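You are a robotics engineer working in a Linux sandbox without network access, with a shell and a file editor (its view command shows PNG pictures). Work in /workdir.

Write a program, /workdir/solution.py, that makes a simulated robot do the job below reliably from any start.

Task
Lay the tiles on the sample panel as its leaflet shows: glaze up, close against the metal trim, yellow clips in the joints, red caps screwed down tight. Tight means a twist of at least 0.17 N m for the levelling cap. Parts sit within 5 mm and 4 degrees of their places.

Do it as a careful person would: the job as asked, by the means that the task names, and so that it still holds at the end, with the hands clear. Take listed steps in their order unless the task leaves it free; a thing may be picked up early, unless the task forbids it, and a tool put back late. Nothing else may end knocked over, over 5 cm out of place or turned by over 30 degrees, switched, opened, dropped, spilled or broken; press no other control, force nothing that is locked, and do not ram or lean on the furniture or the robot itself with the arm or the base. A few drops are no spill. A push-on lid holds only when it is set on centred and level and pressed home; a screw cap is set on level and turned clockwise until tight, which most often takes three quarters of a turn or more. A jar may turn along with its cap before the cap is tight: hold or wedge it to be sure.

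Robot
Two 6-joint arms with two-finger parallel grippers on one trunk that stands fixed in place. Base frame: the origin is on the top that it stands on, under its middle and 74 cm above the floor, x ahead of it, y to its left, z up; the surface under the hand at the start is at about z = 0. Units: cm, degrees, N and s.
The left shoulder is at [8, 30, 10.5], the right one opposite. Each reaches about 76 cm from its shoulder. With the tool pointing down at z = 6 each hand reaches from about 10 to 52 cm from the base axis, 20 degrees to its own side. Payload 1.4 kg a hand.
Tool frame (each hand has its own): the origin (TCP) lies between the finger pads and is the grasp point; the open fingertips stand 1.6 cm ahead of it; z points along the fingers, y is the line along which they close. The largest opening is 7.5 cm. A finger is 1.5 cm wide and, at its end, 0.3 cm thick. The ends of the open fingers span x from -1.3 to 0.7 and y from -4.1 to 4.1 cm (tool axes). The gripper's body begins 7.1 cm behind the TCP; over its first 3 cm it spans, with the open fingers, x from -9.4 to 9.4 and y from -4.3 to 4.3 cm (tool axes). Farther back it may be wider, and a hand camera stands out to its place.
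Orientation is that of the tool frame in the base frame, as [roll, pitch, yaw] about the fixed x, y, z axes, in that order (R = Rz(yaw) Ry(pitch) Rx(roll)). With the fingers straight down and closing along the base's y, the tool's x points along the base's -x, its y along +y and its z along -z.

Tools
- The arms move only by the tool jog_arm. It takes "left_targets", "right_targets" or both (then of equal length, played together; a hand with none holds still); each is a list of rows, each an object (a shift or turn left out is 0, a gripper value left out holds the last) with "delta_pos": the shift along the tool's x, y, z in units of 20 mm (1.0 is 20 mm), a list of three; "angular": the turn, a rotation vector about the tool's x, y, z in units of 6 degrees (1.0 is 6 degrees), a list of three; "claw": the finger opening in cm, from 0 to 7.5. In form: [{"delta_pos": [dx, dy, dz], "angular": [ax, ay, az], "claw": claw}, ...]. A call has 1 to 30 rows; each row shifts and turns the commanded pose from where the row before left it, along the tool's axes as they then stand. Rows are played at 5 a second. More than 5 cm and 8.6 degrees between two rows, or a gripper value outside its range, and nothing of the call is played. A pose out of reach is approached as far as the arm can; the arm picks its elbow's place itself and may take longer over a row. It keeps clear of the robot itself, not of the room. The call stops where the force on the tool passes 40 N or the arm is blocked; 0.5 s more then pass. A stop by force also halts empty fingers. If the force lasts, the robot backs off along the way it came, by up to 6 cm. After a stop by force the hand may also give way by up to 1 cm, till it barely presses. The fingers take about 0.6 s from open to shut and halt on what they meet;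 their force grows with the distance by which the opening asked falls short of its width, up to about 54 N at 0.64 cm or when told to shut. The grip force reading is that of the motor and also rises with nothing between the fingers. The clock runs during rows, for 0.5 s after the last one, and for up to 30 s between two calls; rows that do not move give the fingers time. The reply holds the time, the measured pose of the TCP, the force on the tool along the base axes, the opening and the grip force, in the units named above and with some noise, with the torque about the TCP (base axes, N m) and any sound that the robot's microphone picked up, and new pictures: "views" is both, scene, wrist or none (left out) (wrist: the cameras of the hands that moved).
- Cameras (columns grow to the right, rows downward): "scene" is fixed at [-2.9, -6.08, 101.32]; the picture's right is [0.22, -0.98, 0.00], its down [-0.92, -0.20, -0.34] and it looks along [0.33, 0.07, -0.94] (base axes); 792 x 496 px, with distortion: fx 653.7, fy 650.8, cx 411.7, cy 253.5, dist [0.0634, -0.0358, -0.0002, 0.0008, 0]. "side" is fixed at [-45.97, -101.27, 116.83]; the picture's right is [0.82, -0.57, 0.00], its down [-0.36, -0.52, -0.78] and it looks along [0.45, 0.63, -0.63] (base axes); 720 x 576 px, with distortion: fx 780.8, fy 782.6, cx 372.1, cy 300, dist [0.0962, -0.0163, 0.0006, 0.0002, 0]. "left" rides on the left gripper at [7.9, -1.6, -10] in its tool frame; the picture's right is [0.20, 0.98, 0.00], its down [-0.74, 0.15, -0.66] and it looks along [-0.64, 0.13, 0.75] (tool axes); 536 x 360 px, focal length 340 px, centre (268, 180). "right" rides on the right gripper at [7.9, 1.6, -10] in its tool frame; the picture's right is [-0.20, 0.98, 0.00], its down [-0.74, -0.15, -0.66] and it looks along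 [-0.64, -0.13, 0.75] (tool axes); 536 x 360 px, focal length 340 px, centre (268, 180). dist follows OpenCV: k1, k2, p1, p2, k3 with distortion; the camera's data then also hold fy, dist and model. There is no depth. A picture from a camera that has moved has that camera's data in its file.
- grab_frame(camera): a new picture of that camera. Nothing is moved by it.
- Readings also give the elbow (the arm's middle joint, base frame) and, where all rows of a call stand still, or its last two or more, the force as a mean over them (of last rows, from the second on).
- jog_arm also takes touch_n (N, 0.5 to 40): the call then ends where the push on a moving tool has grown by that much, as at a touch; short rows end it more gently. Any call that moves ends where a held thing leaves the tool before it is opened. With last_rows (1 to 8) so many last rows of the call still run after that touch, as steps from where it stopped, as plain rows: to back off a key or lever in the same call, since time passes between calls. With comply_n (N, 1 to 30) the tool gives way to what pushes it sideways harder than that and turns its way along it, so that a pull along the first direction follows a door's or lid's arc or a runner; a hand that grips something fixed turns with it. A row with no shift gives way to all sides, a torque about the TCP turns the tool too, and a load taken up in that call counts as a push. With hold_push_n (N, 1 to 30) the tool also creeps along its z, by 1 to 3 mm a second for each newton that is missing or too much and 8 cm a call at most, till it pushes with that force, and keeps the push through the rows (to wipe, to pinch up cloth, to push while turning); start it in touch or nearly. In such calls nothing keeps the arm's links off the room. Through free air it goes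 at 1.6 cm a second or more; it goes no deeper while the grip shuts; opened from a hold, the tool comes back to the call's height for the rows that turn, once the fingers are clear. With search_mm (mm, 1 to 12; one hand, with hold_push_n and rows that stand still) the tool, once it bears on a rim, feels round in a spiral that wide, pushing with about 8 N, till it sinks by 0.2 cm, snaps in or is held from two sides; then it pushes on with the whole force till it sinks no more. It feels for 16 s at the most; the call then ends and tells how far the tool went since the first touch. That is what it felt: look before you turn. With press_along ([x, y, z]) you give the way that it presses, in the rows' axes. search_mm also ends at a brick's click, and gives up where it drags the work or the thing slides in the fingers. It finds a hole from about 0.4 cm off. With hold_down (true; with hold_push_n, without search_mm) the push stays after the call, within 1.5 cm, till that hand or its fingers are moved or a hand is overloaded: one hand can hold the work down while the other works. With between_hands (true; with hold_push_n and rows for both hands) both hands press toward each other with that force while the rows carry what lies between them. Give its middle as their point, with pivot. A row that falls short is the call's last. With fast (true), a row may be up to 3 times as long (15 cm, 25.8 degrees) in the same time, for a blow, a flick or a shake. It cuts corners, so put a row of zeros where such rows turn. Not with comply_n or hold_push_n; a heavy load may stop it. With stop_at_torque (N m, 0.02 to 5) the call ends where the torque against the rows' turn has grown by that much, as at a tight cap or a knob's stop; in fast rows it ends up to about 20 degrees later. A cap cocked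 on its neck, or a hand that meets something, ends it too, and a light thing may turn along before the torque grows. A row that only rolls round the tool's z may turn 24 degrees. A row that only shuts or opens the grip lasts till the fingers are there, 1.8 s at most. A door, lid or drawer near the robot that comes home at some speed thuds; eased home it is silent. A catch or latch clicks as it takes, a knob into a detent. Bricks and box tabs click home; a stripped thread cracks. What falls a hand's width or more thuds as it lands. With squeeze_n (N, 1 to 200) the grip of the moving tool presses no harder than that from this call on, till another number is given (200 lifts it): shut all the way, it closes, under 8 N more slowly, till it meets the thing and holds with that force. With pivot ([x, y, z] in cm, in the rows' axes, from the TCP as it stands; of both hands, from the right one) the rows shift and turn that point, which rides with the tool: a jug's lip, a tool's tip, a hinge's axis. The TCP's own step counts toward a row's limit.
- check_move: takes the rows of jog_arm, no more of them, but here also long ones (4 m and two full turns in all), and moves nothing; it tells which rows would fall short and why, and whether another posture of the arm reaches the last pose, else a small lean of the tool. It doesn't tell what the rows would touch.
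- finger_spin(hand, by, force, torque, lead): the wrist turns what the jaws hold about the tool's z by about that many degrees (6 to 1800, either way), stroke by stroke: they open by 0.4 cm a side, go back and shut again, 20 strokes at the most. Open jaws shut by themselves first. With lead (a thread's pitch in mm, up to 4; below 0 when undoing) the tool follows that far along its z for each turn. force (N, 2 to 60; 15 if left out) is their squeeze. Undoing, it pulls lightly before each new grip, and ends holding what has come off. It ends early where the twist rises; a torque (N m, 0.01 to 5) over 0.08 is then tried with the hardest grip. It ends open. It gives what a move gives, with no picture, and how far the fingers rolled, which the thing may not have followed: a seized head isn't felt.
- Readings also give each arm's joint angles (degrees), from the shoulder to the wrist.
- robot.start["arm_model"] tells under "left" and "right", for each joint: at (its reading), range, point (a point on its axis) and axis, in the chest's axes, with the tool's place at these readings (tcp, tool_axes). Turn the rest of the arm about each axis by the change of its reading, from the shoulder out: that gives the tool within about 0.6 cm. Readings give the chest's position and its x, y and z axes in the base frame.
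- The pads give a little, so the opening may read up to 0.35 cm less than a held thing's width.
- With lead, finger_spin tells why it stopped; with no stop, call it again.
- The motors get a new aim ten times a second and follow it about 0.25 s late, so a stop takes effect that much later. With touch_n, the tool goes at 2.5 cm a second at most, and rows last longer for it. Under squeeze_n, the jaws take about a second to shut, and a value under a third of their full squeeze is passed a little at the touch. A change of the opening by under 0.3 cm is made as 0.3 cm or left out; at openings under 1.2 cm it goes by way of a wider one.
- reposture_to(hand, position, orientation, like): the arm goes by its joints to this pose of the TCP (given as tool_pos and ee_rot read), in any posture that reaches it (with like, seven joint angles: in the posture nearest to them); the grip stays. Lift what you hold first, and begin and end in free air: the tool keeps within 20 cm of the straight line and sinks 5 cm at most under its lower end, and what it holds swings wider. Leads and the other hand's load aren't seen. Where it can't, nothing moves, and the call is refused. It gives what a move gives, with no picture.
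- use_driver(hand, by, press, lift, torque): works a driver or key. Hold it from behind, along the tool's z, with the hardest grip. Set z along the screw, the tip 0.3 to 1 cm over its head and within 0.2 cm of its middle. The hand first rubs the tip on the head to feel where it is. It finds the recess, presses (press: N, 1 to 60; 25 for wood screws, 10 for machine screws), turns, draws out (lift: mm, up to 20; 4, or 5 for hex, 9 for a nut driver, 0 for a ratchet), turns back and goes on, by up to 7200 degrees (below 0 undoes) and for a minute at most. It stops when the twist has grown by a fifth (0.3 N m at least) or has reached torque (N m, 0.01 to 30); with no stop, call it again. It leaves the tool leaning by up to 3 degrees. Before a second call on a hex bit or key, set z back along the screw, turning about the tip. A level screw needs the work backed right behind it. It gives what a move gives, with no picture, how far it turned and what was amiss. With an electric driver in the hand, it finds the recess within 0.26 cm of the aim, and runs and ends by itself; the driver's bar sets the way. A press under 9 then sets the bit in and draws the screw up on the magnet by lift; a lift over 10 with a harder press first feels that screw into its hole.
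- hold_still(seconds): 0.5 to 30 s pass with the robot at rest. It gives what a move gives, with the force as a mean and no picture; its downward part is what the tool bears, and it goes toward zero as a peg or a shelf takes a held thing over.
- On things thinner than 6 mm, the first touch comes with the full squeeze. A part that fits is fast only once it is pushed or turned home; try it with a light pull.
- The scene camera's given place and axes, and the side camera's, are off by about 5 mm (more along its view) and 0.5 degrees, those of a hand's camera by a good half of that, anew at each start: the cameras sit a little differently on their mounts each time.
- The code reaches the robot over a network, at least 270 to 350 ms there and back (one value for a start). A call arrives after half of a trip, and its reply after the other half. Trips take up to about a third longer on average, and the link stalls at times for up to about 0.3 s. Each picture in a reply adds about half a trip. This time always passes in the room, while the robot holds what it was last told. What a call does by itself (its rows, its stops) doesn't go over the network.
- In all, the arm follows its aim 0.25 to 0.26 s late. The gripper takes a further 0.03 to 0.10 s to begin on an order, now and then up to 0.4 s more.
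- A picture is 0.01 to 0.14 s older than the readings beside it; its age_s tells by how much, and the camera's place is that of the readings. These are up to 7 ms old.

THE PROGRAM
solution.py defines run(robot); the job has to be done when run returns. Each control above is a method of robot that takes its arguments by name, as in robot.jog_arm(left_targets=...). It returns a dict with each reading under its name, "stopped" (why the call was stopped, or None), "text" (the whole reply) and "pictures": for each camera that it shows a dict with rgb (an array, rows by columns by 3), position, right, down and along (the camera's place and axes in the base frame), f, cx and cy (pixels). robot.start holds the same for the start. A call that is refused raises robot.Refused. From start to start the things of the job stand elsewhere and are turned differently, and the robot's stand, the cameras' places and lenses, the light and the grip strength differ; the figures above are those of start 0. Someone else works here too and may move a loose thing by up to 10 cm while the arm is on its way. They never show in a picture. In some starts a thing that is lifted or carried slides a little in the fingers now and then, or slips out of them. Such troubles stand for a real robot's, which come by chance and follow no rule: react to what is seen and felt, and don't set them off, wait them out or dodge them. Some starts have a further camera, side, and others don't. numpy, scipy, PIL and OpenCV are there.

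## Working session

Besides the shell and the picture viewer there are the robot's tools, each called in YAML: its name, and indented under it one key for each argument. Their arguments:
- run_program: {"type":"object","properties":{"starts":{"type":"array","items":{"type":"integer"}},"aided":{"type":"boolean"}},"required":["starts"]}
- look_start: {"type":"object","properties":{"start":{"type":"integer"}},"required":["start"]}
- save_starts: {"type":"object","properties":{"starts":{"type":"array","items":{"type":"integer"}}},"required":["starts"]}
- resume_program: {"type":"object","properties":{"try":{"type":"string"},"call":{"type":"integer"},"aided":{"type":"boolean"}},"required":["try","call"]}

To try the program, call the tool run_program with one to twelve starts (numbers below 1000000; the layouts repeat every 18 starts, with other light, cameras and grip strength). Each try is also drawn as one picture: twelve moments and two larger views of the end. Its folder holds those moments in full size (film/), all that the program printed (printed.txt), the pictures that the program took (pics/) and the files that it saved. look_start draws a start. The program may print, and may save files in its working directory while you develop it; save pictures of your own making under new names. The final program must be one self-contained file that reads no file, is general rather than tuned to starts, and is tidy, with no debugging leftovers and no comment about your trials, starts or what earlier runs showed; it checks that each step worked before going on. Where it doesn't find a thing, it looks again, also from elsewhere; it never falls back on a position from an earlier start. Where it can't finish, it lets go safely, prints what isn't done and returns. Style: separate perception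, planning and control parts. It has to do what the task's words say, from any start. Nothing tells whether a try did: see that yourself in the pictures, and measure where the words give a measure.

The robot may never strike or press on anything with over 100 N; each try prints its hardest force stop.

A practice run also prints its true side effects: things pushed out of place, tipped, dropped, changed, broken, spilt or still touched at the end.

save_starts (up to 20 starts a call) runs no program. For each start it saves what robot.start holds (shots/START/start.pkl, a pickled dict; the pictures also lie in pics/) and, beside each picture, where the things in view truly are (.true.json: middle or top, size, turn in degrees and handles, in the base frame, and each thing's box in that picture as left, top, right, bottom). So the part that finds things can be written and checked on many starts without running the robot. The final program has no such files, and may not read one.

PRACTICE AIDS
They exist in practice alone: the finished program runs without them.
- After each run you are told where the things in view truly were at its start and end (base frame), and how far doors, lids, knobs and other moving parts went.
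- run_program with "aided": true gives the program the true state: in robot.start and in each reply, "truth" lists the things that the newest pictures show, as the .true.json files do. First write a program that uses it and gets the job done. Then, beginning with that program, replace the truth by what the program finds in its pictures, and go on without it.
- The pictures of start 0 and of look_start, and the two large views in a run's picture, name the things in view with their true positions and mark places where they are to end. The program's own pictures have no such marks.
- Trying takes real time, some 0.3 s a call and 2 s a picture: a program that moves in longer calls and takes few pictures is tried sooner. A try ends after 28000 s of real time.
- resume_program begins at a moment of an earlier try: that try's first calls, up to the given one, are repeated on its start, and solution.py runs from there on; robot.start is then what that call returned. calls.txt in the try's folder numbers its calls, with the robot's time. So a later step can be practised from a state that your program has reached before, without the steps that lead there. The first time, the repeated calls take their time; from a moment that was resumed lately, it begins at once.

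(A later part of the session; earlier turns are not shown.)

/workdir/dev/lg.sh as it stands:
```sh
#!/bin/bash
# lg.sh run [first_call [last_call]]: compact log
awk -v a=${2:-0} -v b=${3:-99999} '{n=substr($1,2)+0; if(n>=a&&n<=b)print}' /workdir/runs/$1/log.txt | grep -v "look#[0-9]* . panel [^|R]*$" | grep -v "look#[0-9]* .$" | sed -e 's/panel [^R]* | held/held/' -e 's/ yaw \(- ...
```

```bash
cd /workdir; W=220 dev/lg.sh 037_start0 210 330 | head -70; cat runs/037_start0/printed.txt | head -20
```

```text
[211 421] locate white tile sd [0.02 0.03 0.02] 85/85 d [0. 0.09] est-true [0.01 0.04 -0.02] true [-8. -7.6 3.9] -90 ERR [-0.16 -0.03] -0.1
[211 421] == checkpoint white tile of row 2, left
[211 421] take green tile left [37.88 37.63 1.7] lean 8 w 5.0
[213 428] measure green tile True 91/91 d [0.04 -0.07 0.01 0. -0.01 0.42] est-true [-0.09 0.05 -0.04] true [-9.3 12.2 2.2] -90 tilt 0
[217 434] look#51 l | held 60/60 d [-0.3 -0.02 -0. 0.25 -0.09 0.28] est-true [-0.09 -0.21 -0.05] true [-9.3 12.2 2.2] -90
[219 437] look#52 l | held 60/60 d [-0.02 -0.01 -0.03 -0.19 0.44 -0.23] est-true [-0.15 -0.16 0.06] true [-9.5 12. 3.6] yaw -90 tilt 1
[219 437] TESTDROP green tile 10 23
[220 440] PRINT Setback: the left arm stopped: test: the held thing left the tool.
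[220 440] relax lag [0. 0. 0. 0. 0. 0.] F [-0.3, 0.6, 0.2] load at [-4.13 -4.54 9.41]
[225 450] scan gr?(43,21,9.4) gr?(30,38,1.7) cl(19,18,0.2) cl(24,28,0.3) ca?(19,6,-0.0) ca?(20,-2,-0.0) ca?(23,-8,0.9) ca?(12,-15,-0.0) wh?(38,-18,1.7)
[227 457] measure green tile True 81/120 d [0.91 -2.43 -5.06 -1.74 4.55 -0.61] est-true [-0.69 0.62 0.9] true [-2.5 -7.6 3.9] -90 tilt 4
[227 457] take green tile left [44.18 18.37 4.35] lean -0 w 5.0
[229 463] measure green tile True 81/91 d [0.66 -0.16 -0.64 -0.02 -0.69 0.65] est-true [-0.02 0.47 0.25] true [-2.5 -7.6 3.9] -90 tilt 3
[234 471] PRINT Setback: the fingers miss the green tile.
[234 471] relax lag [1.13 -0.26 -1.07 -0.87 -1.89 -0.05] F [-2.3, -0.7, 3.7] load at [-3.78 -7.32 4.51]
[239 482] scan gr?(45,18,3.7) gr?(30,38,1.7) cl(19,18,0.2) cl(24,28,0.3) ca?(19,6,-0.0) ca?(20,-2,-0.0) ca?(23,-8,0.9) ca?(12,-15,-0.0) wh?(38,-18,1.7)
[241 490] measure green tile True 68/112 d [-0.84 0.16 0.62 1.74 1.19 1.66] est-true [-0.74 0.61 0.87] true [-2.6 -7.6 3.9] -90 tilt 5
[241 490] take green tile left [44.01 18.37 4.32] lean 16 w 5.0
[243 496] measure green tile True 69/94 d [0.71 -0. -0.34 1.2 0.44 -1.42] est-true [-0.02 0.6 0.52] true [-2.6 -7.6 3.9] -90 tilt 5
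[248 504] PRINT Setback: the fingers miss the green tile.
[248 504] relax lag [1.05 -0.09 -0.91 -0.14 -1.9 -0.34] F [-0.7, 0.4, 3.8] load at [-3.93 -7.25 4.88]
[253 514] scan gr?(45,18,4.0) gr?(30,38,1.7) cl(19,18,0.2) cl(24,28,0.3) ca?(19,6,-0.0) ca?(20,-2,-0.0) ca?(23,-8,0.9) ca?(12,-15,-0.0) wh?(38,-18,1.7)
[255 522] measure green tile False 36/93 d [-0.77 0.82 0.68 0.06 -7.92 12.24] est-true [-0.95 1.43 1.21] true [-2.5 -7.6 3.9] -90 tilt 3
[257 527] measure green tile True 67/103 d [-0.43 -0.58 0.21 -1.18 -0.35 0.52] est-true [-0.55 0.03 0.74] true [-2.5 -7.6 3.9] -90 tilt 5
[257 527] PRINT Setback: a green tile lies where no hand can take it.
[257 527] relax lag [0.03 -0.05 -0.07 0.24 -0.22 0.18] F [0.4, 0.7, 0.0] load at [-5.01 -8.39 9.47]
[262 539] scan gr?(44,18,4.2) gr?(30,38,1.7) cl(19,18,0.2) cl(24,28,0.3) ca?(19,6,-0.0) ca?(20,-2,-0.0) ca?(23,-8,0.9) ca?(12,-15,-0.0) wh?(38,-18,1.7)
[264 549] measure green tile True 80/93 d [0.64 0.52 -0.5 -0.83 -5.64 -0.68] est-true [0.06 0.56 0.24] true [-2.5 -7.6 3.9] -90 tilt 1
[264 549] take green tile left [44.93 18.31 3.69] lean -0 w 5.0
[266 559] measure green tile False 55/93 d [0.01 0.61 -0.25 0.79 -0.56 -0.29] est-true [0.08 1.15 -0.] true [-2.5 -7.6 3.9] -90 tilt 2
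[266 559] PRINT Setback: the green tile is not where it was.
[266 559] relax lag [0.07 0.17 0.11 0.1 -0.46 0.23] F [0.6, -0.7, 0.7] load at [-2.63 -7.11 6.89]
[271 568] scan gr?(45,18,3.7) gr?(30,38,1.7) cl(19,18,0.2) cl(24,28,0.3) ca?(19,6,-0.0) ca?(20,-2,-0.0) ca?(23,-8,0.9) ca?(12,-15,-0.0) wh?(38,-18,1.7)
[273 577] measure green tile True 71/93 d [-0.06 0.24 -0.01 2. 2.91 0.17] est-true [0.03 0.77 0.24] true [-2.5 -7.6 3.9] -90 tilt 3
[273 577] take green tile left [44.87 18.55 3.69] lean 8 w 5.0
[275 585] measure green tile True 38/54 d [-0.04 -0.69 -0.19 -0.99 0.42 -0.] est-true [0.01 0.1 0.05] true [-2.5 -7.6 3.9] -90 tilt 3
[280 594] PRINT Setback: the fingers miss the green tile.
[280 594] relax lag [0.84 -0.01 -1.59 -0.64 -0.62 -0.12] F [-1.5, -1.0, 6.5] load at [-3.43 -7.87 4.46]
[285 604] scan gr?(45,18,3.5) gr?(30,38,1.7) cl(19,18,0.2) cl(24,28,0.3) ca?(19,6,-0.0) ca?(20,-2,-0.0) ca?(23,-8,0.9) ca?(12,-15,-0.0) wh?(38,-18,1.7)
[287 614] measure green tile True 57/85 d [0.02 1.88 0.29 -1.6 -5.75 0.1] est-true [0.09 1.99 0.33] true [-2.6 -7.6 3.9] -90 tilt 3
[287 614] PRINT Setback: a green tile lies where no hand can take it.
[287 614] relax lag [0.06 -0.05 -0.14 0.23 -0.03 -0.33] F [0.4, 1.2, -0.2] load at [-2.88 -7.69 9.84]
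[292 628] scan gr?(45,20,3.8) gr?(30,38,1.7) cl(19,18,0.2) cl(24,28,0.3) ca?(19,6,-0.0) ca?(20,-2,-0.0) ca?(23,-8,0.9) ca?(12,-15,-0.0) wh?(38,-18,1.7)
[294 638] measure green tile True 84/104 d [0.08 -1.21 -0.03 0.46 1.35 -0.27] est-true [0.19 0.78 0.31] true [-2.6 -7.6 3.9] -90 tilt 2
[294 638] take green tile left [44.93 18.54 3.76] lean 8 w 5.0
[296 647] measure green tile True 65/93 d [-0.01 0.23 -0.23 1.39 -0.41 -0.56] est-true [0.18 1. 0.07] true [-2.6 -7.6 3.9] -90 tilt 3
[301 656] PRINT Setback: the fingers miss the green tile.
[301 656] PRINT Giving up a step fails again and again
[301 656] relax lag [4.68 0.16 -1.84 0.96 -9.09 2.95] F [-5.8, 2.3, 10.1] load at [-7.26 -6.13 4.65]
[305 666] PRINT done 5
[305 666] PRINT done 5
```

```bash
cd /workdir; W=220 dev/lg.sh 037_start27 218 260 | head -40; cat runs/037_start27/printed.txt | head -20
```

```text
[218 427] locate white tile sd [0.03 0.02 0.02] 45/54 d [-0.08 0.02] est-true [-0.01 -0.06 -0.03] true [-7.9 -7.6 3.9] -90 ERR [-0.08 -0.13] 0.2
[220 432] locate white tile sd [0.02 0.03 0.02] 82/83 d [-0.01 0.01] est-true [-0.02 -0.05 -0.02] true [-7.9 -7.6 3.9] -90 ERR [-0.09 -0.12] 0.0
[220 432] == checkpoint white tile of row 2, left
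[220 432] take green tile left [37.88 37.63 1.7] lean 8 w 5.0
[222 438] measure green tile True 89/89 d [-0.1 -0.01 0.02 0. -0.04 0.26] est-true [-0.19 0.1 -0.03] true [-9.3 12.2 2.2] -90 tilt 0
[226 444] look#49 l | held 58/61 d [-0.32 -0. -0.08 -0.27 0.81 0.12] est-true [-0.15 -0.27 -0.06] true [-9.4 12.2 2.2] -90
[228 447] look#50 l | held 62/62 d [0.07 -0.02 -0.06 -0.08 0.14 -0.07] est-true [-0.19 -0.27 0.05] true [-9.7 12.2 3.6] yaw -90 tilt 1
[228 447] TESTDROP green tile 12 23
[229 451] PRINT Setback: the left arm stopped: test: the held thing left the tool.
[229 451] relax lag [0. 0. 0. 0. 0. 0.] F [1.1, -0.4, -0.3] load at [-4.27 -10.12 9.61]
[234 461] scan gr?(30,38,1.7) gr?(43,15,9.6) wh?(38,-17,1.7) cl(18,13,1.2) cl(20,36,0.8) ca?(23,6,0.9) ca?(20,-1,-0.0) ca?(22,-9,0.9) ca?(20,-16,0.9)
[236 469] measure green tile True 92/120 d [1.07 2.38 -5.33 -0.34 3.94 0.29] est-true [-0.67 -0.15 0.83] true [-2.5 -7.6 3.9] -90 tilt 3
[236 469] take green tile left [44.13 17.59 4.28] lean 32 w 5.0
[238 475] look#52 l panel 91/155 REJ corr [-0.03 0.02 -0.04 0.12 0.09 -0.03]
[238 475] measure green tile False 29/89 d [0.34 0.57 -0.1 -0.93 0.61 -1.42] est-true [-0.32 0.43 0.72] true [-2.5 -7.6 3.9] -90 tilt 4
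[238 475] PRINT Setback: the green tile is not where it was.
[238 475] relax lag [-0.01 0. -0.02 -0.34 0.13 -0.27] F [2.6, 0.2, 1.1] load at [-3.02 -6.16 7.88]
[243 486] scan gr?(30,38,1.7) gr?(44,18,4.3) wh?(38,-18,1.7) cl(18,13,1.2) cl(20,36,0.8) ca?(23,6,0.9) ca?(20,-1,-0.0) ca?(21,-9,0.9) ca?(20,-16,0.9)
[245 494] measure green tile True 85/113 d [-0.09 0.09 -0.03 0.16 -0.85 0.3] est-true [-0.76 -0.06 0.79] true [-2.5 -7.6 3.9] -90 tilt 2
[245 494] take green tile left [44.05 17.68 4.24] lean 24 w 5.0
[247 500] measure green tile False 42/100 d [-0.07 -0.88 0.09 -0.26 -2.4 1.89] est-true [-0.85 -0.93 0.88] true [-2.5 -7.6 3.9] -90 tilt 0
[247 500] PRINT Setback: the green tile is not where it was.
[247 500] relax lag [-0.08 0.08 -0.12 -0.07 0.25 -0.02] F [-0.7, -0.2, -0.4] load at [-2.95 -6.65 8.11]
[252 511] scan gr?(30,38,1.7) gr?(44,18,4.2) wh?(38,-18,1.7) cl(18,13,1.2) cl(20,36,0.8) ca?(23,6,0.9) ca?(20,-1,-0.0) ca?(21,-9,0.9) ca?(20,-16,0.9)
[254 520] measure green tile False 59/117 d [1.97 1.38 0.54 2.42 -7.99 2.41] est-true [1.15 1.3 1.33] true [-2.5 -7.6 3.9] -90 tilt 6
[256 525] measure green tile True 93/104 d [0.18 -0.19 -0.12 -0.11 1.04 -0.48] est-true [-0.57 -0.25 0.68] true [-2.5 -7.6 3.9] -90 tilt 3
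[256 525] PRINT Setback: a green tile lies where no hand can take it.
[256 525] relax lag [-0.08 -0.05 0.03 0.11 -0.02 0.09] F [-0.8, 0.6, 0.2] load at [-5.58 -9.07 9.75]
[773 1969] PRINT done 8
```

```bash
cd /workdir; cat dev/mont.py; cat dev/crop.py; ls runs/037_start8/pics | grep scene.png; ls runs/037_start0/pics | grep scene.png;  ls runs/037_start27/pics | grep scene.png; cat dev/ck.py; cat dev/mkck.py; cat dev/x5.py
```

```text
import sys,cv2,glob,numpy as np,os
# usage: mont.py out cols scale files...
out,cols,sc=sys.argv[1],int(sys.argv[2]),float(sys.argv[3])
ims=[]
for f in sys.argv[4:]:
    im=cv2.imread(f)
    if 'left' in f or 'right' in f: im=im[::-1,::-1].copy()
    im=cv2.resize(im,(int(536*sc),int(360*sc)),interpolation=cv2.INTER_CUBIC if sc>1 else cv2.INTER_AREA)
    cv2.putText(im,os.path.basename(f)[:-4],(3,14),0,0.5,(255,255,0),1);ims.append(im)
while len(ims)%cols: ims.append(np.zeros_like(ims[0]))
cv2.imwrite(out,np.vstack([np.hstack(ims[i:i+cols]) for i in range(0,len(ims),cols)]))
import sys,cv2,numpy as np
# crop.py out cols scale file:x0,y0,w,h ...  (coords in the rotated picture for hand cameras)
out,cols,sc=sys.argv[1],int(sys.argv[2]),float(sys.argv[3]);ims=[]
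for a in sys.argv[4:]:
    f,b=a.split(':');x,y,w,h=map(int,b.split(','))
    im=cv2.imread(f)
    if 'left' in f or 'right' in f: im=im[::-1,::-1]
    c=np.zeros((h,w,3),np.uint8);s=im[y:y+h,x:x+w];c[:s.shape[0],:s.shape[1]]=s
    ims.append(cv2.resize(c,None,fx=sc,fy=sc,interpolation=cv2.INTER_CUBIC))
while len(ims)%cols: ims.append(np.zeros_like(ims[0]))
cv2.imwrite(out,np.vstack([np.hstack(ims[i:i+cols]) for i in range(0,len(ims),cols)]))
000_scene.png
004_scene.png
084_scene.png
271_scene.png
335_scene.png
422_scene.png
454_scene.png
487_scene.png
522_scene.png
557_scene.png
594_scene.png
633_scene.png
000_scene.png
004_scene.png
198_scene.png
263_scene.png
278_scene.png
293_scene.png
302_scene.png
312_scene.png
327_scene.png
334_scene.png
000_scene.png
004_scene.png
086_scene.png
154_scene.png
272_scene.png
282_scene.png
291_scene.png
300_scene.png
314_scene.png
321_scene.png
383_scene.png
444_scene.png
517_scene.png
558_scene.png
603_scene.png
642_scene.png
684_scene.png
734_scene.png
786_scene.png
from lib import *
def load_ck(path):
    d=pickle.load(open(path,'rb'));cal=Calibration(d['start']);b=Bench(cal)
    cal.state,cal.covariance,cal.last_seen_from,b.board=d['state'],d['cov'],d['seen'],d['board']
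    slots=leaflet()
    for s,v in zip(slots,d['slots']):vars(s).update(v)
    for k,v,s in d['parts']:
        p=Part(KINDS[k],v['pose']);vars(p).update(v);b.parts.append(p)
        if s is not None:p.slot=slots[s];p.slot.part=p
    return d,cal,b,slots,Planner(b)
def view_from_file(d,cal,path,hand,opening=7.5):
    pic=json.load(open(path+'.json'));pic['rgb']=cv2.imread(path+'.png')[...,::-1]
    v=View(pic,opening);reading=v.pose@inv(d['given'][hand]);ang=cal.chains[hand].inverse(reading)
    v.pose=d['mounts'][hand];v.mask_gripper(np.eye(4));v.pose=cal.tool(hand,ang,reading)@d['mounts'][hand];v.shows_panel=False
    return v
# mkck.py run call : a checkpoint for any call, from the last one before it
import pickle,sys,glob
d='/workdir/runs/'+sys.argv[1];n=int(sys.argv[2]);tr=pickle.load(open(d+'/trace.pkl','rb'))
f=max((f for f in glob.glob(d+'/ck_*.pkl') if int(f[-7:-4])<=n),key=lambda f:int(f[-7:-4]));c=pickle.load(open(f,'rb'))
for m,ctl,k,r,cm in tr:
    if m<=n:c['readings'].update({a:b for a,b in r.items() if a!='truth'})
    if m==n+1:c['arms']={h:(cm[h],v[1]*0,None,v[3]) for h,v in c['arms'].items()}
c['calls']=n;pickle.dump(c,open('/tmp/ck.pkl','wb'));print(f)


def run(robot):
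    job=make_job(robot)
    try:
        try:
            job.upset=True
            for count in range(len(job.slots)):job.persist(job.fill_all,job.slots[:count+1])
        except Setback as s:print('Giving up',s)
        job.leave();print('done',sum(s.done for s in job.slots))
    except Exception:P_(traceback.format_exc())
    dump()
```

```bash
cd /workdir; python dev/crop.py /tmp/m.png 3 2.2 runs/037_start8/pics/271_scene.png:200,100,260,220 runs/037_start0/pics/263_scene.png:140,80,260,220 runs/037_start27/pics/272_scene.png:140,80,260,220; cat dev/hook.py | head -150
```

```text
# ---- dev hook ----
import pickle,os,time,traceback,sys,types,base64,zlib
np.set_printoptions(precision=2,suppress=True,linewidth=220)
SHOTS=[];JOB=[None];CALLS=[0];TRACE=[]
def T_():return JOB[0].link.readings.get('time',0)
LOG=[]
def P_(*a):LOG.append(' '.join(('[%d %.0f] '%(CALLS[0],T_())+' '.join(map(str,a))).split()).replace('[ ','[').replace(' ]',']'))
def sdeg(s):return np.r_[s[:3],s[3:]/DEG]
def truth_local(reply,kind,guess):
    th=reply.get('truth') or []
    if isinstance(th,dict):th=th.get('things',[])
    pn=[t for t in th if 'panel' in t['name']]
    if pn:JOB[0].tp=flat_pose((*pn[0]['centre'][:2],0),(pn[0]['yaw']+90)*DEG)@make_pose((8.6,15.3,0))
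    c=[t for t in th if kind.name.split()[0] in t['name']]
    if not c or not hasattr(JOB[0],'tp'):return ''
    L=[apply(inv(JOB[0].tp),t['centre']) for t in c];g=apply(inv(JOB[0].bench.panel)@guess,(0,0,kind.corners[:,2].max()/2))
    i=int(np.argmin([norm(l-g) for l in L]));return 'est-true %s true %s yaw %.0f tilt %d'%(g-L[i],L[i],c[i]['yaw'],c[i]['tilt'])
_call=Link.call
def call(self,control,**k):
    CALLS[0]+=1;cm={h:a.command for h,a in JOB[0].arms.items()};r=_call(self,control,**k)
    if r.get('stopped'):P_('STOP',r['stopped'])
    TRACE.append((CALLS[0],control,k,{a:b for a,b in r.items() if a not in('pictures',)},cm))
    if r.get('pictures'):self.last=r
    return r
Link.call=call
_look=Eyes.look
def look(self,arm,**k):
    before=arm.tool;ih=arm.in_hand.copy();rec=dict(hand=arm.hand,before=before,in_hand0=ih,load=arm.load and arm.load.kind.name,panel0=self.bench.panel,parts=[(p.kind.name,p.pose.copy(),p.sure,p.slot is not None,p.held) for p in self.bench.parts])
    try:v=_look(self,arm,**k)
    finally:
        rec.update(call=CALLS[0],reply=self.link.last,opening=arm.opening,mount=self.mounts.get(arm.hand),tool=arm.tool,panel=self.bench.panel,in_hand=arm.in_hand,angles=arm.angles,reading=arm.reading);SHOTS.append(rec)
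    rec['after']=rec['parts'];f=getattr(v,'panel_fit',None);o='look#%d %s'%(len(SHOTS)-1,arm.hand[0])
    if f:o+=' panel %d/%d %s corr %s'%(f.agreed,f.looked,'' if v.shows_panel else 'REJ',sdeg(step_between(inv(rec['panel0'])@before,inv(self.bench.panel)@arm.tool)))
    if arm.load is not None:o+=' | held %d/%d d %s %s'%(v.load_fit.agreed,v.load_fit.looked,sdeg(step_between(ih,arm.in_hand)),truth_local(self.link.last,arm.load.kind,arm.load.pose))
    P_(o);return v
Eyes.look=look
_measure=Eyes.measure
def measure(self,view,part,*a,**k):
    b=part.pose;ok=_measure(self,view,part,*a,**k);f=view.part_fit;SHOTS[-1]['after']=[(p.kind.name,p.pose.copy(),p.sure,p.slot is not None,p.held) for p in self.bench.parts]
    P_('  measure',part.kind.name,ok,'%d/%d'%(f.agreed,f.looked),'d',sdeg(step_between(b,f.pose)),truth_local(self.link.last,part.kind,f.pose),'tilt %.0f'%(tilt_of(f.pose)/DEG));return ok
Eyes.measure=measure
_locate=Eyes.locate
def locate(self,view,part,*a,**k):
    b=part.pose;sd=_locate(self,view,part,*a,**k);f=view.part_fit;SHOTS[-1]['after']=[(p.kind.name,p.pose.copy(),p.sure,p.slot is not None,p.held) for p in self.bench.parts];e=JOB[0].bench.offset(part.slot,part)
    P_('  locate',part.kind.name,'sd',sd,'%d/%d'%(f.agreed,f.looked),'d',step_between(b,f.pose)[:2],truth_local(self.link.last,part.kind,f.pose),'ERR %s %.1f'%(e[0][:3 if part.kind is CAP else 2],e[1]/DEG));return sd
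Eyes.locate=locate
_note=Bench.note
def note(self,kind,pose,sure):
    if sure:P_('  detect',kind.name,pose[:3,3],'tilt %.0f'%(tilt_of(pose)/DEG),truth_local(JOB[0].link.last,kind,pose))
    return _note(self,kind,pose,sure)
Bench.note=note
_adv=Arm.advance
def advance(self,tool,d,*a,**k):
    r=_adv(self,tool,d,*a,**k);P_('  advance short %.2f'%r,'lag',sdeg(step_between(self.reading,self.command)),'F',self.link.readings[self.hand+'_ft_force']);return r
Arm.advance=advance
_feel=Arm.feel
def feel(self,tool,d):
    _feel(self,tool,d);P_('  feel past %.2f'%((self.tool-tool)[:3,3]@d),'lag',sdeg(step_between(self.reading,self.command))[:3],truth_local(self.link.readings,self.load.kind,self.tool@self.in_hand))
Arm.feel=feel
_relax=Arm.relax
def relax(self,*a,**k):
    P_('  relax lag',sdeg(step_between(self.reading,self.command)),'F',self.link.readings[self.hand+'_ft_force'],'load at',(inv(JOB[0].bench.panel)@self.tool@self.in_hand)[:3,3]);return _relax(self,*a,**k)
Arm.relax=relax
_print=print
def print(*a,**k):P_('PRINT',*a)
_strain=Screwing.strain
def strain(self,*a):
    h=self.heading;r=_strain(self,*a);P_('  strain from %.0f to %.0f turned %.0f peak %.2f'%(h/DEG,self.heading/DEG,self.turned/DEG,r));return r
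Screwing.strain=strain
_fill=Job.fill
def fill(self,slot):
    _fill(self,slot);checkpoint(str(slot))
Job.fill=fill
_take=Job.take
def take(self,arm,part,grip,rel):
    P_('take',part.kind.name,arm.hand,part.pose[:3,3],'lean %.0f'%(-np.arcsin(grip.pose[2,0])/DEG),'w',grip.width);return _take(self,arm,part,grip,rel)
Job.take=take
_aside=Job.put_aside
def put_aside(self,arm,h):
    p=arm.load;_aside(self,arm,h);P_('put aside',p.kind.name,p.pose[:3,3],'tilt %.0f'%(tilt_of(p.pose)/DEG))
Job.put_aside=put_aside
_flp=Eyes.find_loose_parts
def flp(self,view):
    _flp(self,view);P_('scan',' '.join('%s%s(%.0f,%.0f,%.1f)'%(p.kind.name[:2],'' if p.sure else '?',*p.pose[:3,3]) for p in self.bench.parts if p.loose))
Eyes.find_loose_parts=flp
def state_of(job):
    b=job.bench;c=b.calibration
    return dict(calls=CALLS[0],state=c.state,cov=c.covariance,seen=c.last_seen_from,board=b.board,mounts=job.eyes.mounts,given=job.eyes.given_mounts,readings={k:v for k,v in job.link.readings.items() if k not in('pictures','truth')},
      parts=[(KINDS.index(p.kind),{k:v for k,v in vars(p).items() if k not in('kind','slot','grips_tried')},job.slots.index(p.slot) if p.slot else None) for p in b.parts],
      slots=[{k:v for k,v in vars(s).items() if k not in('kind','part','pose','under')} for s in job.slots],
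      arms={h:(a.command,a.trim,b.parts.index(a.load) if a.load else None,a.in_hand) for h,a in job.arms.items()},
      start={k:job.link.robot.start[k] for k in('arm_model','chest position','chest axes')} if not hasattr(job,'start0') else job.start0)
def restore(job,d):
    b=job.bench;c=b.calibration;CALLS[0]=d['calls'];job.start0=d['start'];job.eyes.given_mounts=d['given']
    c.state,c.covariance,c.last_seen_from,b.board,job.eyes.mounts=d['state'],d['cov'],d['seen'],d['board'],d['mounts']
    for s,v in zip(job.slots,d['slots']):vars(s).update(v)
    for k,v,s in d['parts']:
        p=Part(KINDS[k],v['pose']);vars(p).update(v);b.parts.append(p)
        if s is not None:p.slot=job.slots[s];p.slot.part=p;p.slot.done=d['slots'][s].get('done',True)
    for h,(cm,tr,l,ih) in d['arms'].items():
        a=job.arms[h];a.command,a.trim,a.in_hand=cm,tr,ih;a.load=None if l is None else b.parts[l]
def checkpoint(name):
    P_('== checkpoint',name);pickle.dump(state_of(JOB[0]),open('ck_%03d.pkl'%CALLS[0],'wb'))
def make_job(robot):
    d=pickle.loads(zlib.decompress(base64.b64decode(RESUME))) if RESUME else None
    if d:
        for k,v in d['start'].items():robot.start[k]=v
        if 'left' not in (robot.start.get('pictures') or {}) or 'right' not in robot.start['pictures']:
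            robot.start['pictures']={h:dict(rgb=np.zeros((9,9,3)),f=1,cx=0,cy=0,right=EX,down=EY,along=EZ,position=EX) for h in HANDS}
        for k,v in d['readings'].items():robot.start.setdefault(k,v)
    job=JOB[0]=Job(robot);job.link.last=robot.start
    if d:restore(job,d)
    return job
def dump():
    open('log.txt','w').write('\n'.join(LOG)+'\n');_print('\n'.join(l[:150] for l in LOG[-1:]));pickle.dump(SHOTS,open('shots.pkl','wb'));pickle.dump(TRACE,open('trace.pkl','wb'))
```

View /tmp/m.png

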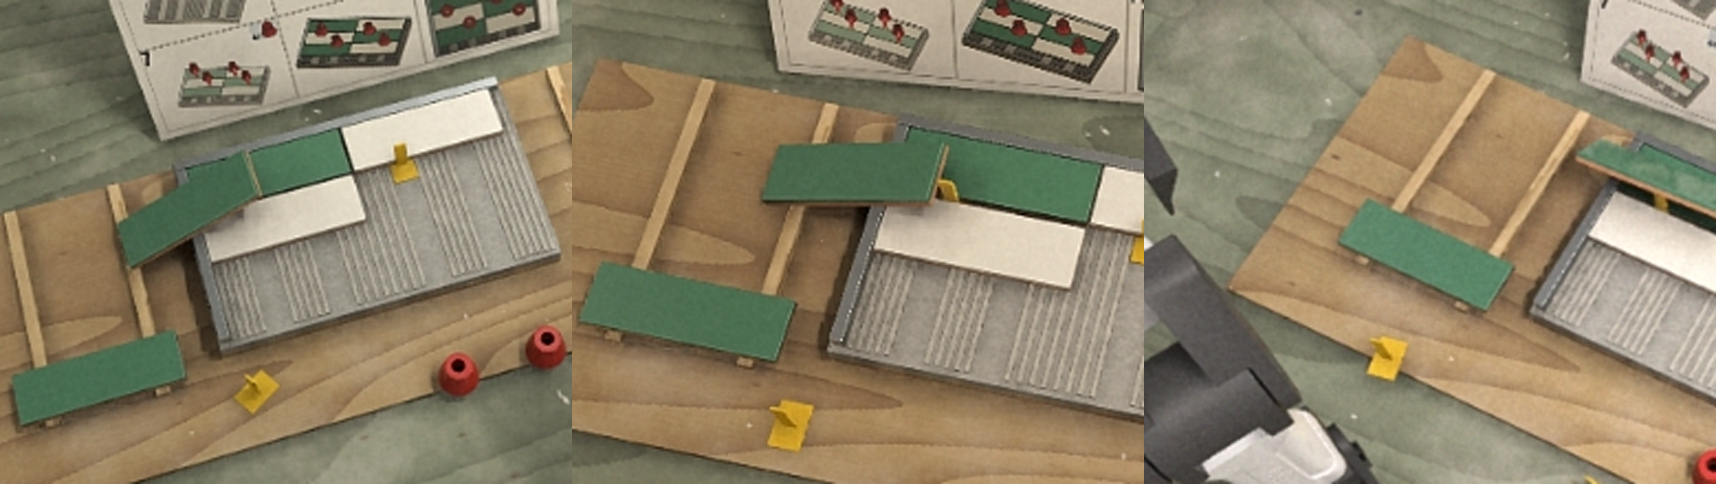

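```bash
cd /workdir; cat dev/slips.py; cat dev/t_plan.py; cat dev/lib.py; cat dev/build.py; cat dev/hist.py; cat dev/ed.py
```

```text
import pickle,sys,glob,numpy as np,os
for d in sorted(glob.glob('/workdir/runs/0[2-9]*_start*')):
    if not os.path.exists(d+'/trace.pkl') or 'left the tool' not in open(d+'/log.txt').read():continue
    tr=pickle.load(open(d+'/trace.pkl','rb'))
    for i,(n,ctl,k,r,cm) in enumerate(tr):
        if r.get('stopped') and 'left the tool' in r['stopped']:
            h='left' if 'left_targets' in k else 'right';tp=np.array(r[h+'_tool_pos'])
            G=lambda r:(lambda th:th.get('things',[]) if isinstance(th,dict) else th)(r.get('truth') or [])
            pq=next((q for q in range(i-1,-1,-1) if G(tr[q][3])),0)
            pr=[t for t in G(tr[pq][3]) if any(w in t['name'] for w in('brick','clip','cap'))]
            if not pr:print(d[-14:],n,'no truth');continue
            pt=np.array(next(tr[q][3][h+'_tool_pos'] for q in range(i-1,-1,-1) if h+'_tool_pos' in tr[q][3]));w=min(pr,key=lambda t:np.linalg.norm(np.array(t['centre'])-pt))
            j=next((j for j in range(i+1,len(tr)) if tr[j][2].get('camera')=='scene'),None)
            if j is None:continue
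            al=G(tr[j][3]);pn=[t for t in al if 'panel' in t['name']][0]['centre']
            c=[t for t in al if t['name']==w['name']];oth=[t for t in pr if t['name']==w['name'] and t is not w]
            c=[t for t in c if all(np.linalg.norm(np.array(t['centre'])-o['centre'])>.5 for o in oth)] or c
            t=min(c,key=lambda t:np.linalg.norm(np.array(t['centre'][:2])-tp[:2]))
            print(d[-14:],n,w['name'][:16],'from',np.round(np.array(w['centre'])-(pn[0]+8.6,pn[1]+15.3,0),1),'tool z %.1f'%tp[2],'to',np.round(np.array(t['centre'])-(pn[0]+8.6,pn[1]+15.3,0),1),'yaw',t['yaw'],'tilt',t['tilt'],'rows',len(k[h+'_targets']),r['stopped'][11:18])
from lib import *
from t_scene import truth
import time,sys
def world(s):
    d=pickle.load(open(f'../shots/{s}/start.pkl','rb'));th=truth(s)
    cal=Calibration(d);b=Bench(cal);pc=np.array([t['centre'] for t in th if 'panel' in t['name']][0])
    P=flat_pose((pc[0]+8.7,pc[1]+15.3,0));cal.place_panel(P);b.board=P
    for k,sg in((GREEN,1),(WHITE,-1)):
        for x in(7.5,-.7,-8.9):b.parts.append(Part(k,flat_pose((pc[0]+x,pc[1]+27.5*sg,1.75)),True))
    for t in th:
        k=CLIP if 'clip' in t['name'] else CAP if 'cap' in t['name'] else None
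        if k is None:continue
        R=rotation((t['yaw']+90)*DEG*EZ)
        R=R@rotation(100*DEG*EX) if t['tilt']>60 else rotation(-t['tilt']*DEG*EY)@R
        b.parts.append(Part(k,make_pose(t['centre']-R[:,2]*(2 if k is CLIP else 1.5),R),True))
    return d,cal,b,Planner(b)
if __name__=='__main__':
  for s in map(int,sys.argv[1:]):
    d,cal,b,pl=world(s);slots=leaflet();o=str(s);t0=time.time()
    for i,sl in enumerate(slots):
        part,hand,grip,pose=pl.choose([x for x in slots[i:] if x.kind is sl.kind])
        if hand and sl.kind.shape=='tile':
            lay=pl.lay(hand,sl,grip.pose,grip.width,Obstacles(b,b.loose(sl.kind)));t0_,t1_=part.pose@pose,lay[1]@grip.pose
            o+=' %s%s%d[x%.0f %s%s r%.0f,%.0f]'%(sl.kind.name[:2],hand[0].upper(),round(np.arcsin(-grip.pose[2,0])/DEG),apply(inv(b.panel),part.middle)[0],'+-'[int(t0_[1,0]>0)],'+-'[int(t1_[1,0]>0)],pl.posture(hand,t0_)[5]/DEG,pl.posture(hand,t1_)[5]/DEG)
        elif hand: o+=' %s%s%d%s'%(sl.kind.name[:2],hand[0].upper(),round(np.arcsin(-grip.pose[2,0])/DEG),'n' if grip.width==1 else '')
        else: o+=' %s**(%.0f,%.0f)'%(sl.kind.name[:2],*part.pose[:2,3])
        part.pose=b.panel@sl.pose;part.slot=sl
    print(o,'%.0fs'%(time.time()-t0))
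import glob,pickle,json,os
for _f in sorted(glob.glob('/workdir/src/*.py')): exec(compile(open(_f).read(),_f,'exec'))
np.set_printoptions(precision=2,suppress=True,linewidth=200)
def pics(run):
    L=pickle.load(open(run+'/log.pkl','rb'))
    return L[0][2],[(h,c,r,r['pictures'][h]) for h,c,r in L if h!='start' and h in r.get('pictures',{})]
def overlay(view,items,sc=2,crop=None,flip=True):
    im=cv2.resize(np.clip(view.rgb[...,::-1],0,255).astype(np.uint8),None,fx=sc,fy=sc,interpolation=cv2.INTER_CUBIC)
    m=cv2.resize(view.free,None,fx=sc,fy=sc)<.5;im[m,0]=np.minimum(im[m,0].astype(int)+30,255)
    for edges,pose in items:
        for P,D,cue in edges(view,pose):
            for a in view.project(apply(pose,P)):
                if 0<a[0]<536 and 0<a[1]<360 and view.free[int(a[1]),int(a[0])]:cv2.circle(im,tuple(((a*sc-.5)*16).astype(int)),12,(255,255,0),-1,cv2.LINE_AA,4)
    if crop is not None:
        c=view.project(crop[0])*sc;im=cv2.getRectSubPix(im,(int(crop[1]*sc),int(crop[1]*sc)),(float(c[0]),float(c[1])))
    return np.ascontiguousarray(im[::-1,::-1]) if flip else im
def tiled(ims,cols,f='/workdir/dev/m.png'):
    ims=list(ims)
    while len(ims)%cols: ims.append(np.zeros_like(ims[0]))
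    cv2.imwrite(f,np.vstack([np.hstack(ims[i:i+cols]) for i in range(0,len(ims),cols)]))
def matches(view,edges,pose,blockers=(),sc=2,reach=3,crop=None):
    """model points: green = agree, red = disagree/not found; small dot at the found edge"""
    im=cv2.resize(np.clip(view.rgb[...,::-1],0,255).astype(np.uint8),None,fx=sc,fy=sc,interpolation=cv2.INTER_CUBIC)
    dot=lambda a,c,r:cv2.circle(im,tuple(((a*sc-.5)*16).astype(int)),r,c,-1,cv2.LINE_AA,4)
    for P,D,cue in edges(view,pose):
        W=apply(pose,P);k=view.shows(W)&~hidden(view.pose[:3,3],W,blockers)
        if not k.any():continue
        seen,found,px,n=find_edges(view,W[k],D[k]@pose[:3,:3].T,cue,reach)
        for a,s_,f,p in zip(view.project(W[k]),seen,found,px):
            if not s_:continue
            ok=f and norm(a-p)<.9;dot(a,(0,255,0) if ok else (0,0,255),16)
            if f and not ok:dot(p,(255,255,0),12)
    if crop is not None:
        c=view.project(crop[0])*sc;im=cv2.getRectSubPix(im,(int(crop[1]*sc),int(crop[1]*sc)),(float(c[0]),float(c[1])))
    return np.ascontiguousarray(im[::-1,::-1])
import sys,glob,base64,zlib
# build.py final | build.py script.py [checkpoint.pkl]
s=''.join(open(f).read() for f in sorted(glob.glob('/workdir/src/*.py'))).rstrip()+'\n'
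if sys.argv[1]=='final':s=''.join(l for l in s.splitlines(True) if '#dev' not in l)
else:
    s+='\nRESUME=%r\n'%(base64.b64encode(zlib.compress(open(sys.argv[2],'rb').read())).decode() if len(sys.argv)>2 else None)
    s+=open('/workdir/dev/hook.py').read()+open(sys.argv[1]).read()
compile(s,'s','exec');open('/workdir/solution.py','w').write(s)
# hist.py run : true places of laid parts (panel frame) whenever they change
import pickle,sys,numpy as np
tr=pickle.load(open('/workdir/runs/%s/trace.pkl'%sys.argv[1],'rb'))
a=int(sys.argv[2]) if len(sys.argv)>2 else 0;b=int(sys.argv[3]) if len(sys.argv)>3 else 99999
NOM={}
for r in range(3):
    for c in range(2):NOM['T%d%s'%(r+1,'LR'[c])]=(-2.6-5.3*r,-7.6-15.3*c,3.9)
for r in range(2):
    for c in range(2):
        y=(-4.6,-10.6,-19.9,-25.9)[2*c+r];NOM['c%d%s'%(r+1,'LR'[c])]=(-5.25-5.3*r,y,5.1)
last={};pan=None
for n,ctl,k,r,cm in tr:
    th=r.get('truth')
    if not th:continue
    if isinstance(th,dict):th=th.get('things',[])
    pn=[t for t in th if 'panel' in t['name']];o=[]
    if pn:
        p=(*pn[0]['centre'][:2],pn[0]['yaw'])
        if p!=pan:o.append('PANEL %.1f %.1f %d'%p)
        pan=p
    if pan is None:continue
    w=np.radians(pan[2]+90);R=np.array([[np.cos(w),-np.sin(w)],[np.sin(w),np.cos(w)]])
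    for t in th:
        kind='T' if 'brick' in t['name'] else 'c' if 'clip' in t['name'] else None
        if not kind:continue
        l=np.r_[(np.array(t['centre'][:2])-pan[:2])@R-(8.6,15.3),t['centre'][2]]
        for nm,q in NOM.items():
            if nm[0]==kind and np.linalg.norm(l-q)<(2 if kind=="T" else 2.9):
                v='%.1f %.1f %d'%(*(l-q)[:2]+0.001,(t['yaw']-pan[2]+90)%180-90)+(' tilt%d'%t['tilt'] if t['tilt'] else '')
                if last.get(nm)!=v:o.append(nm+'('+v.replace('-0.0','0').replace('0.0','0')+')')
                last[nm]=v
    if o and a<=n<=b:print(n,' '.join(o))
print('END',' '.join(k+'('+v.replace('-0.0','0').replace('0.0','0')+')' for k,v in sorted(last.items())))
import glob
def rep(old,new,count=1):
    hits=[f for f in sorted(glob.glob('/workdir/src/*.py'))+['/workdir/dev/hook.py'] if old in open(f).read()]
    assert len(hits)==1,(hits,old[:80])
    s=open(hits[0]).read();assert count==0 or s.count(old)==count,(s.count(old),old[:80]);open(hits[0],'w').write(s.replace(old,new))
```

```bash
cd /workdir; python dev/slips.py; grep -l "left the tool" runs/032*/printed.txt; grep -c "left the tool" runs/032*/printed.txt; for r in runs/03[2-7]_*; do [ -f $r/trace.pkl ] && echo $(basename $r) $(python dev/hist.py $(basename $r) | tail -1); done
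```

```text
uns/023_start7 294 green brick tile from [-9.4 12.3  3. ] tool z 7.4 to [-10.6   7.    3.2] yaw -130.0 tilt 15 rows 30 row 11 
ns/024_start13 298 white brick tile from [ -1.4 -42.9   3.6] tool z 8.8 to [ -1.4 -42.8   2.2] yaw -91.0 tilt 0 rows 17 row 4 (
ns/026_start26 30 green brick tile from [-1.3 12.1  3.8] tool z 8.6 to [-0.6  6.5  3.3] yaw -90.0 tilt 15 rows 15 row 8 (
ns/028_start50 192 white brick tile from [-17.5 -42.7   3.9] tool z 9.3 to [-14.5 -40.1   2.2] yaw -80.0 tilt 0 rows 30 row 8 (
ns/031_start69 502 levelling cap from [-39.9 -15.6   2.8] tool z 9.5 to [-25.3 -17.9   2.4] yaw -90.0 tilt 0 rows 18 row 12 
/033_start1010 64 white brick tile from [ -1.6 -42.9   3.4] tool z 8.8 to [ -2.  -31.1   4.4] yaw -91.0 tilt 13 rows 14 row 11 
/033_start1010 328 green brick tile from [-9.4 12.2  2.2] tool z 5.1 to [-9.5 12.3  2.2] yaw -91.0 tilt 0 rows 6 row 6 (
uns/034_start5 25 green brick tile from [-9.6 12.3  3.7] tool z 8.1 to [-4.3 -6.   4.9] yaw 106.0 tilt 0 rows 30 row 29 
uns/034_start5 246 green brick tile from [-17.8  12.1   3.8] tool z 8.7 to [-18.   12.1   2.2] yaw -88.0 tilt 0 rows 30 row 5 (
uns/034_start7 324 green brick tile from [-9.3 12.2  3.5] tool z 11.2 to [-13.2  -4.1   6.1] yaw 131.0 tilt 13 rows 30 row 26 
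uns/034_start9 419 white brick tile from [ -9.5 -42.7   3.4] tool z 8.4 to [ -9.4 -42.7   2.2] yaw -90.0 tilt 0 rows 8 row 4 (
runs/032_start1005/printed.txt
runs/032_start1008/printed.txt
runs/032_start1009/printed.txt
runs/032_start1001/printed.txt:0
runs/032_start1002/printed.txt:0
runs/032_start1003/printed.txt:0
runs/032_start1004/printed.txt:0
runs/032_start1005/printed.txt:3
runs/032_start1006/printed.txt:0
runs/032_start1007/printed.txt:0
runs/032_start1008/printed.txt:1
runs/032_start1009/printed.txt:3
runs/032_start1010/printed.txt:0
runs/032_start1011/printed.txt:0
runs/032_start1012/printed.txt:0
033_start1008 END T1L(0 0 0) T1R(0 -0.1 0) T2L(0 0 1) T2R(0.1 0.1 2) T3L(0 0 0) T3R(0.1 0.1 -1) c1L(0.1 0 -2) c1R(0.1 -0.1 -2) c2L(0.1 0 -3) c2R(0.3 0 -3)
033_start1010 END T1L(0 -0.1 0) T1R(0 0 0) T2L(0.1 -0.1 1) T2R(0.1 0.1 2) T3L(-0.1 -0.1 1) T3R(0.1 -0.1 0) c1L(0.1 -0.1 -2) c1R(0 -0.1 -2) c2L(0.2 -0.1 -3) c2R(0.2 -0.1 -2)
034_start2 END T1L(0 0 0) T1R(-0.1 0.1 1) T2L(0.1 -0.1 2) T2R(0 0 1) T3L(0 -0.1 0) T3R(0 -0.1 0) c1L(0 -0.1 -2) c1R(-0.1 0 -1) c2L(0.2 -0.1 -2) c2R(0 -0.1 -2)
034_start20 END T1L(0.1 0 0) T1R(0 0 0) T2L(0.1 0 2) T2R(0 0.1 2) T3L(0 0 0) T3R(0.1 0.1 0) c1L(0.1 0 -2) c1R(0.1 0 -2) c2L(0.3 0 -3) c2R(0.1 0 -2)
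034_start5 END T1L(0.1 0 0) T1R(0.1 0 0) T2L(0.2 0 1) T2R(0.2 0.2 1) c1L(0.1 0 0) c1R(0.1 0 0) c2L(0.3 -0.1 0) c2R(0.3 -0.1 0)
034_start6 END T1L(0 0 0) T1R(0 0.1 0) T2L(0 0 0) T2R(0.1 0.1 1) T3L(0.1 0 0) T3R(0.1 -0.1 0) c1L(0.1 0 -3) c1R(0.1 -0.1 0) c2L(0.1 -0.1 0) c2R(0.2 -0.1 0)
034_start7 END T1L(0.1 -0.1 0) T1R(0 -0.1 0) T2L(0.1 -0.1 1) T2R(0.1 0.2 2) T3L(0.1 -0.1 1) T3R(0 0.1 1) c1L(0.1 -0.1 -2) c1R(0.1 -0.1 -2) c2L(0.3 -0.1 -3) c2R(0.1 -0.1 -3)
034_start9 END T1L(0.1 0 0) T1R(0.1 -0.1 0) T2L(0.2 0 1) T2R(0.1 0.3 1) T3L(0.1 0 0) T3R(0.2 -0.1 0) c1L(0.1 0 -2) c1R(0.1 0 -3) c2L(0.3 0 -3) c2R(0.2 0 0)
035_start9 END T1L(0 0 0) T1R(0 0 0) T2L(0.1 0 1) T2R(0.1 0.2 2) T3L(0 0 0) T3R(0.1 -0.3 0) c1L(0.1 0 -2) c1R(0.1 0 -2) c2L(0.2 0 -3) c2R(0.2 0 -3)
036_start6 END T1L(0 0 0) T1R(-0.2 0.2 1) T2L(0.1 0 2) T2R(-0.1 0.2 3) T3L(0.2 0 0) T3R(-0.1 -0.1 1) c1L(0.1 0 -2) c1R(-0.2 0 -1) c2L(0.2 0 -3) c2R(0 -0.1 -2)
037_start0 END T1L(0 0 0) T1R(0.1 0.2 0) T2L(0.1 0 1) c1L(0.1 0 0) c1R(0.1 0 0)
037_start10 END T1L(0 0 0) T1R(-0.2 0.2 1) T2L(0.1 0 2) T2R(-0.1 0.2 3) T3L(0.1 0 0) T3R(-0.1 0 2) c1L(0 0 -2) c1R(-0.2 0.1 -1) c2L(0.2 0 -3) c2R(0.1 -0.1 -1)
037_start13 END T1L(0 0 0) T1R(-0.2 0.3 1) T2L(0 0 1) T2R(-0.1 0.2 3) T3L(0 0 0) T3R(-0.1 0.1 1) c1L(0.1 0 -2) c1R(-0.1 0 -1) c2L(0.2 0 -2) c2R(0.1 -0.1 -2)
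037_start14 END T1L(0 0 0) T1R(-0.1 0 1) T2L(0.1 -0.1 2) T2R(0 0.1 3) T3L(0.1 -0.1 1) T3R(0 -0.1 1) c1L(0 -0.1 -2) c1R(-0.1 -0.1 -1) c2L(0.2 -0.1 -2) c2R(0.2 -0.1 -2)
037_start22 END T1L(0.1 0 0) T1R(0 0 1) T2L(0.1 0 1) T2R(0 0.2 3) T3L(0.1 0 1) T3R(-0.2 0.1 0) c1L(0.1 0 -2) c1R(0 0 -1) c2L(0.2 0 -3) c2R(0.1 -0.1 -2)
037_start27 END T1L(0 -1.7 0) T1R(0.1 0.1 0) T2L(0.1 0 1) T2R(0.2 0.2 1) c1L(0.1 -0.1 1) c1R(0.2 0 0) c2L(0.3 -0.1 0) c2R(0.2 -0.1 0)
037_start3 END T1L(0.1 -0.1 0) T1R(0.1 -0.1 0) T2L(0.1 -0.1 1) T2R(0.1 0.2 1) T3L(0 -0.1 0) T3R(0 -0.1 -2) c1L(0.1 -0.1 -2) c1R(0.1 -0.1 -2) c2L(0.2 -0.1 -3) c2R(0.2 -0.1 -3)
037_start8 END T1L(0.1 0 0) T1R(0.1 0 0) T2L(0.2 0 1) T2R(0.2 0 1) c1L(0.2 -0.2 0 tilt1) c1R(0.2 -0.1 0) c2L(0.3 -0.1 0) c2R(0.3 -0.1 0)
```

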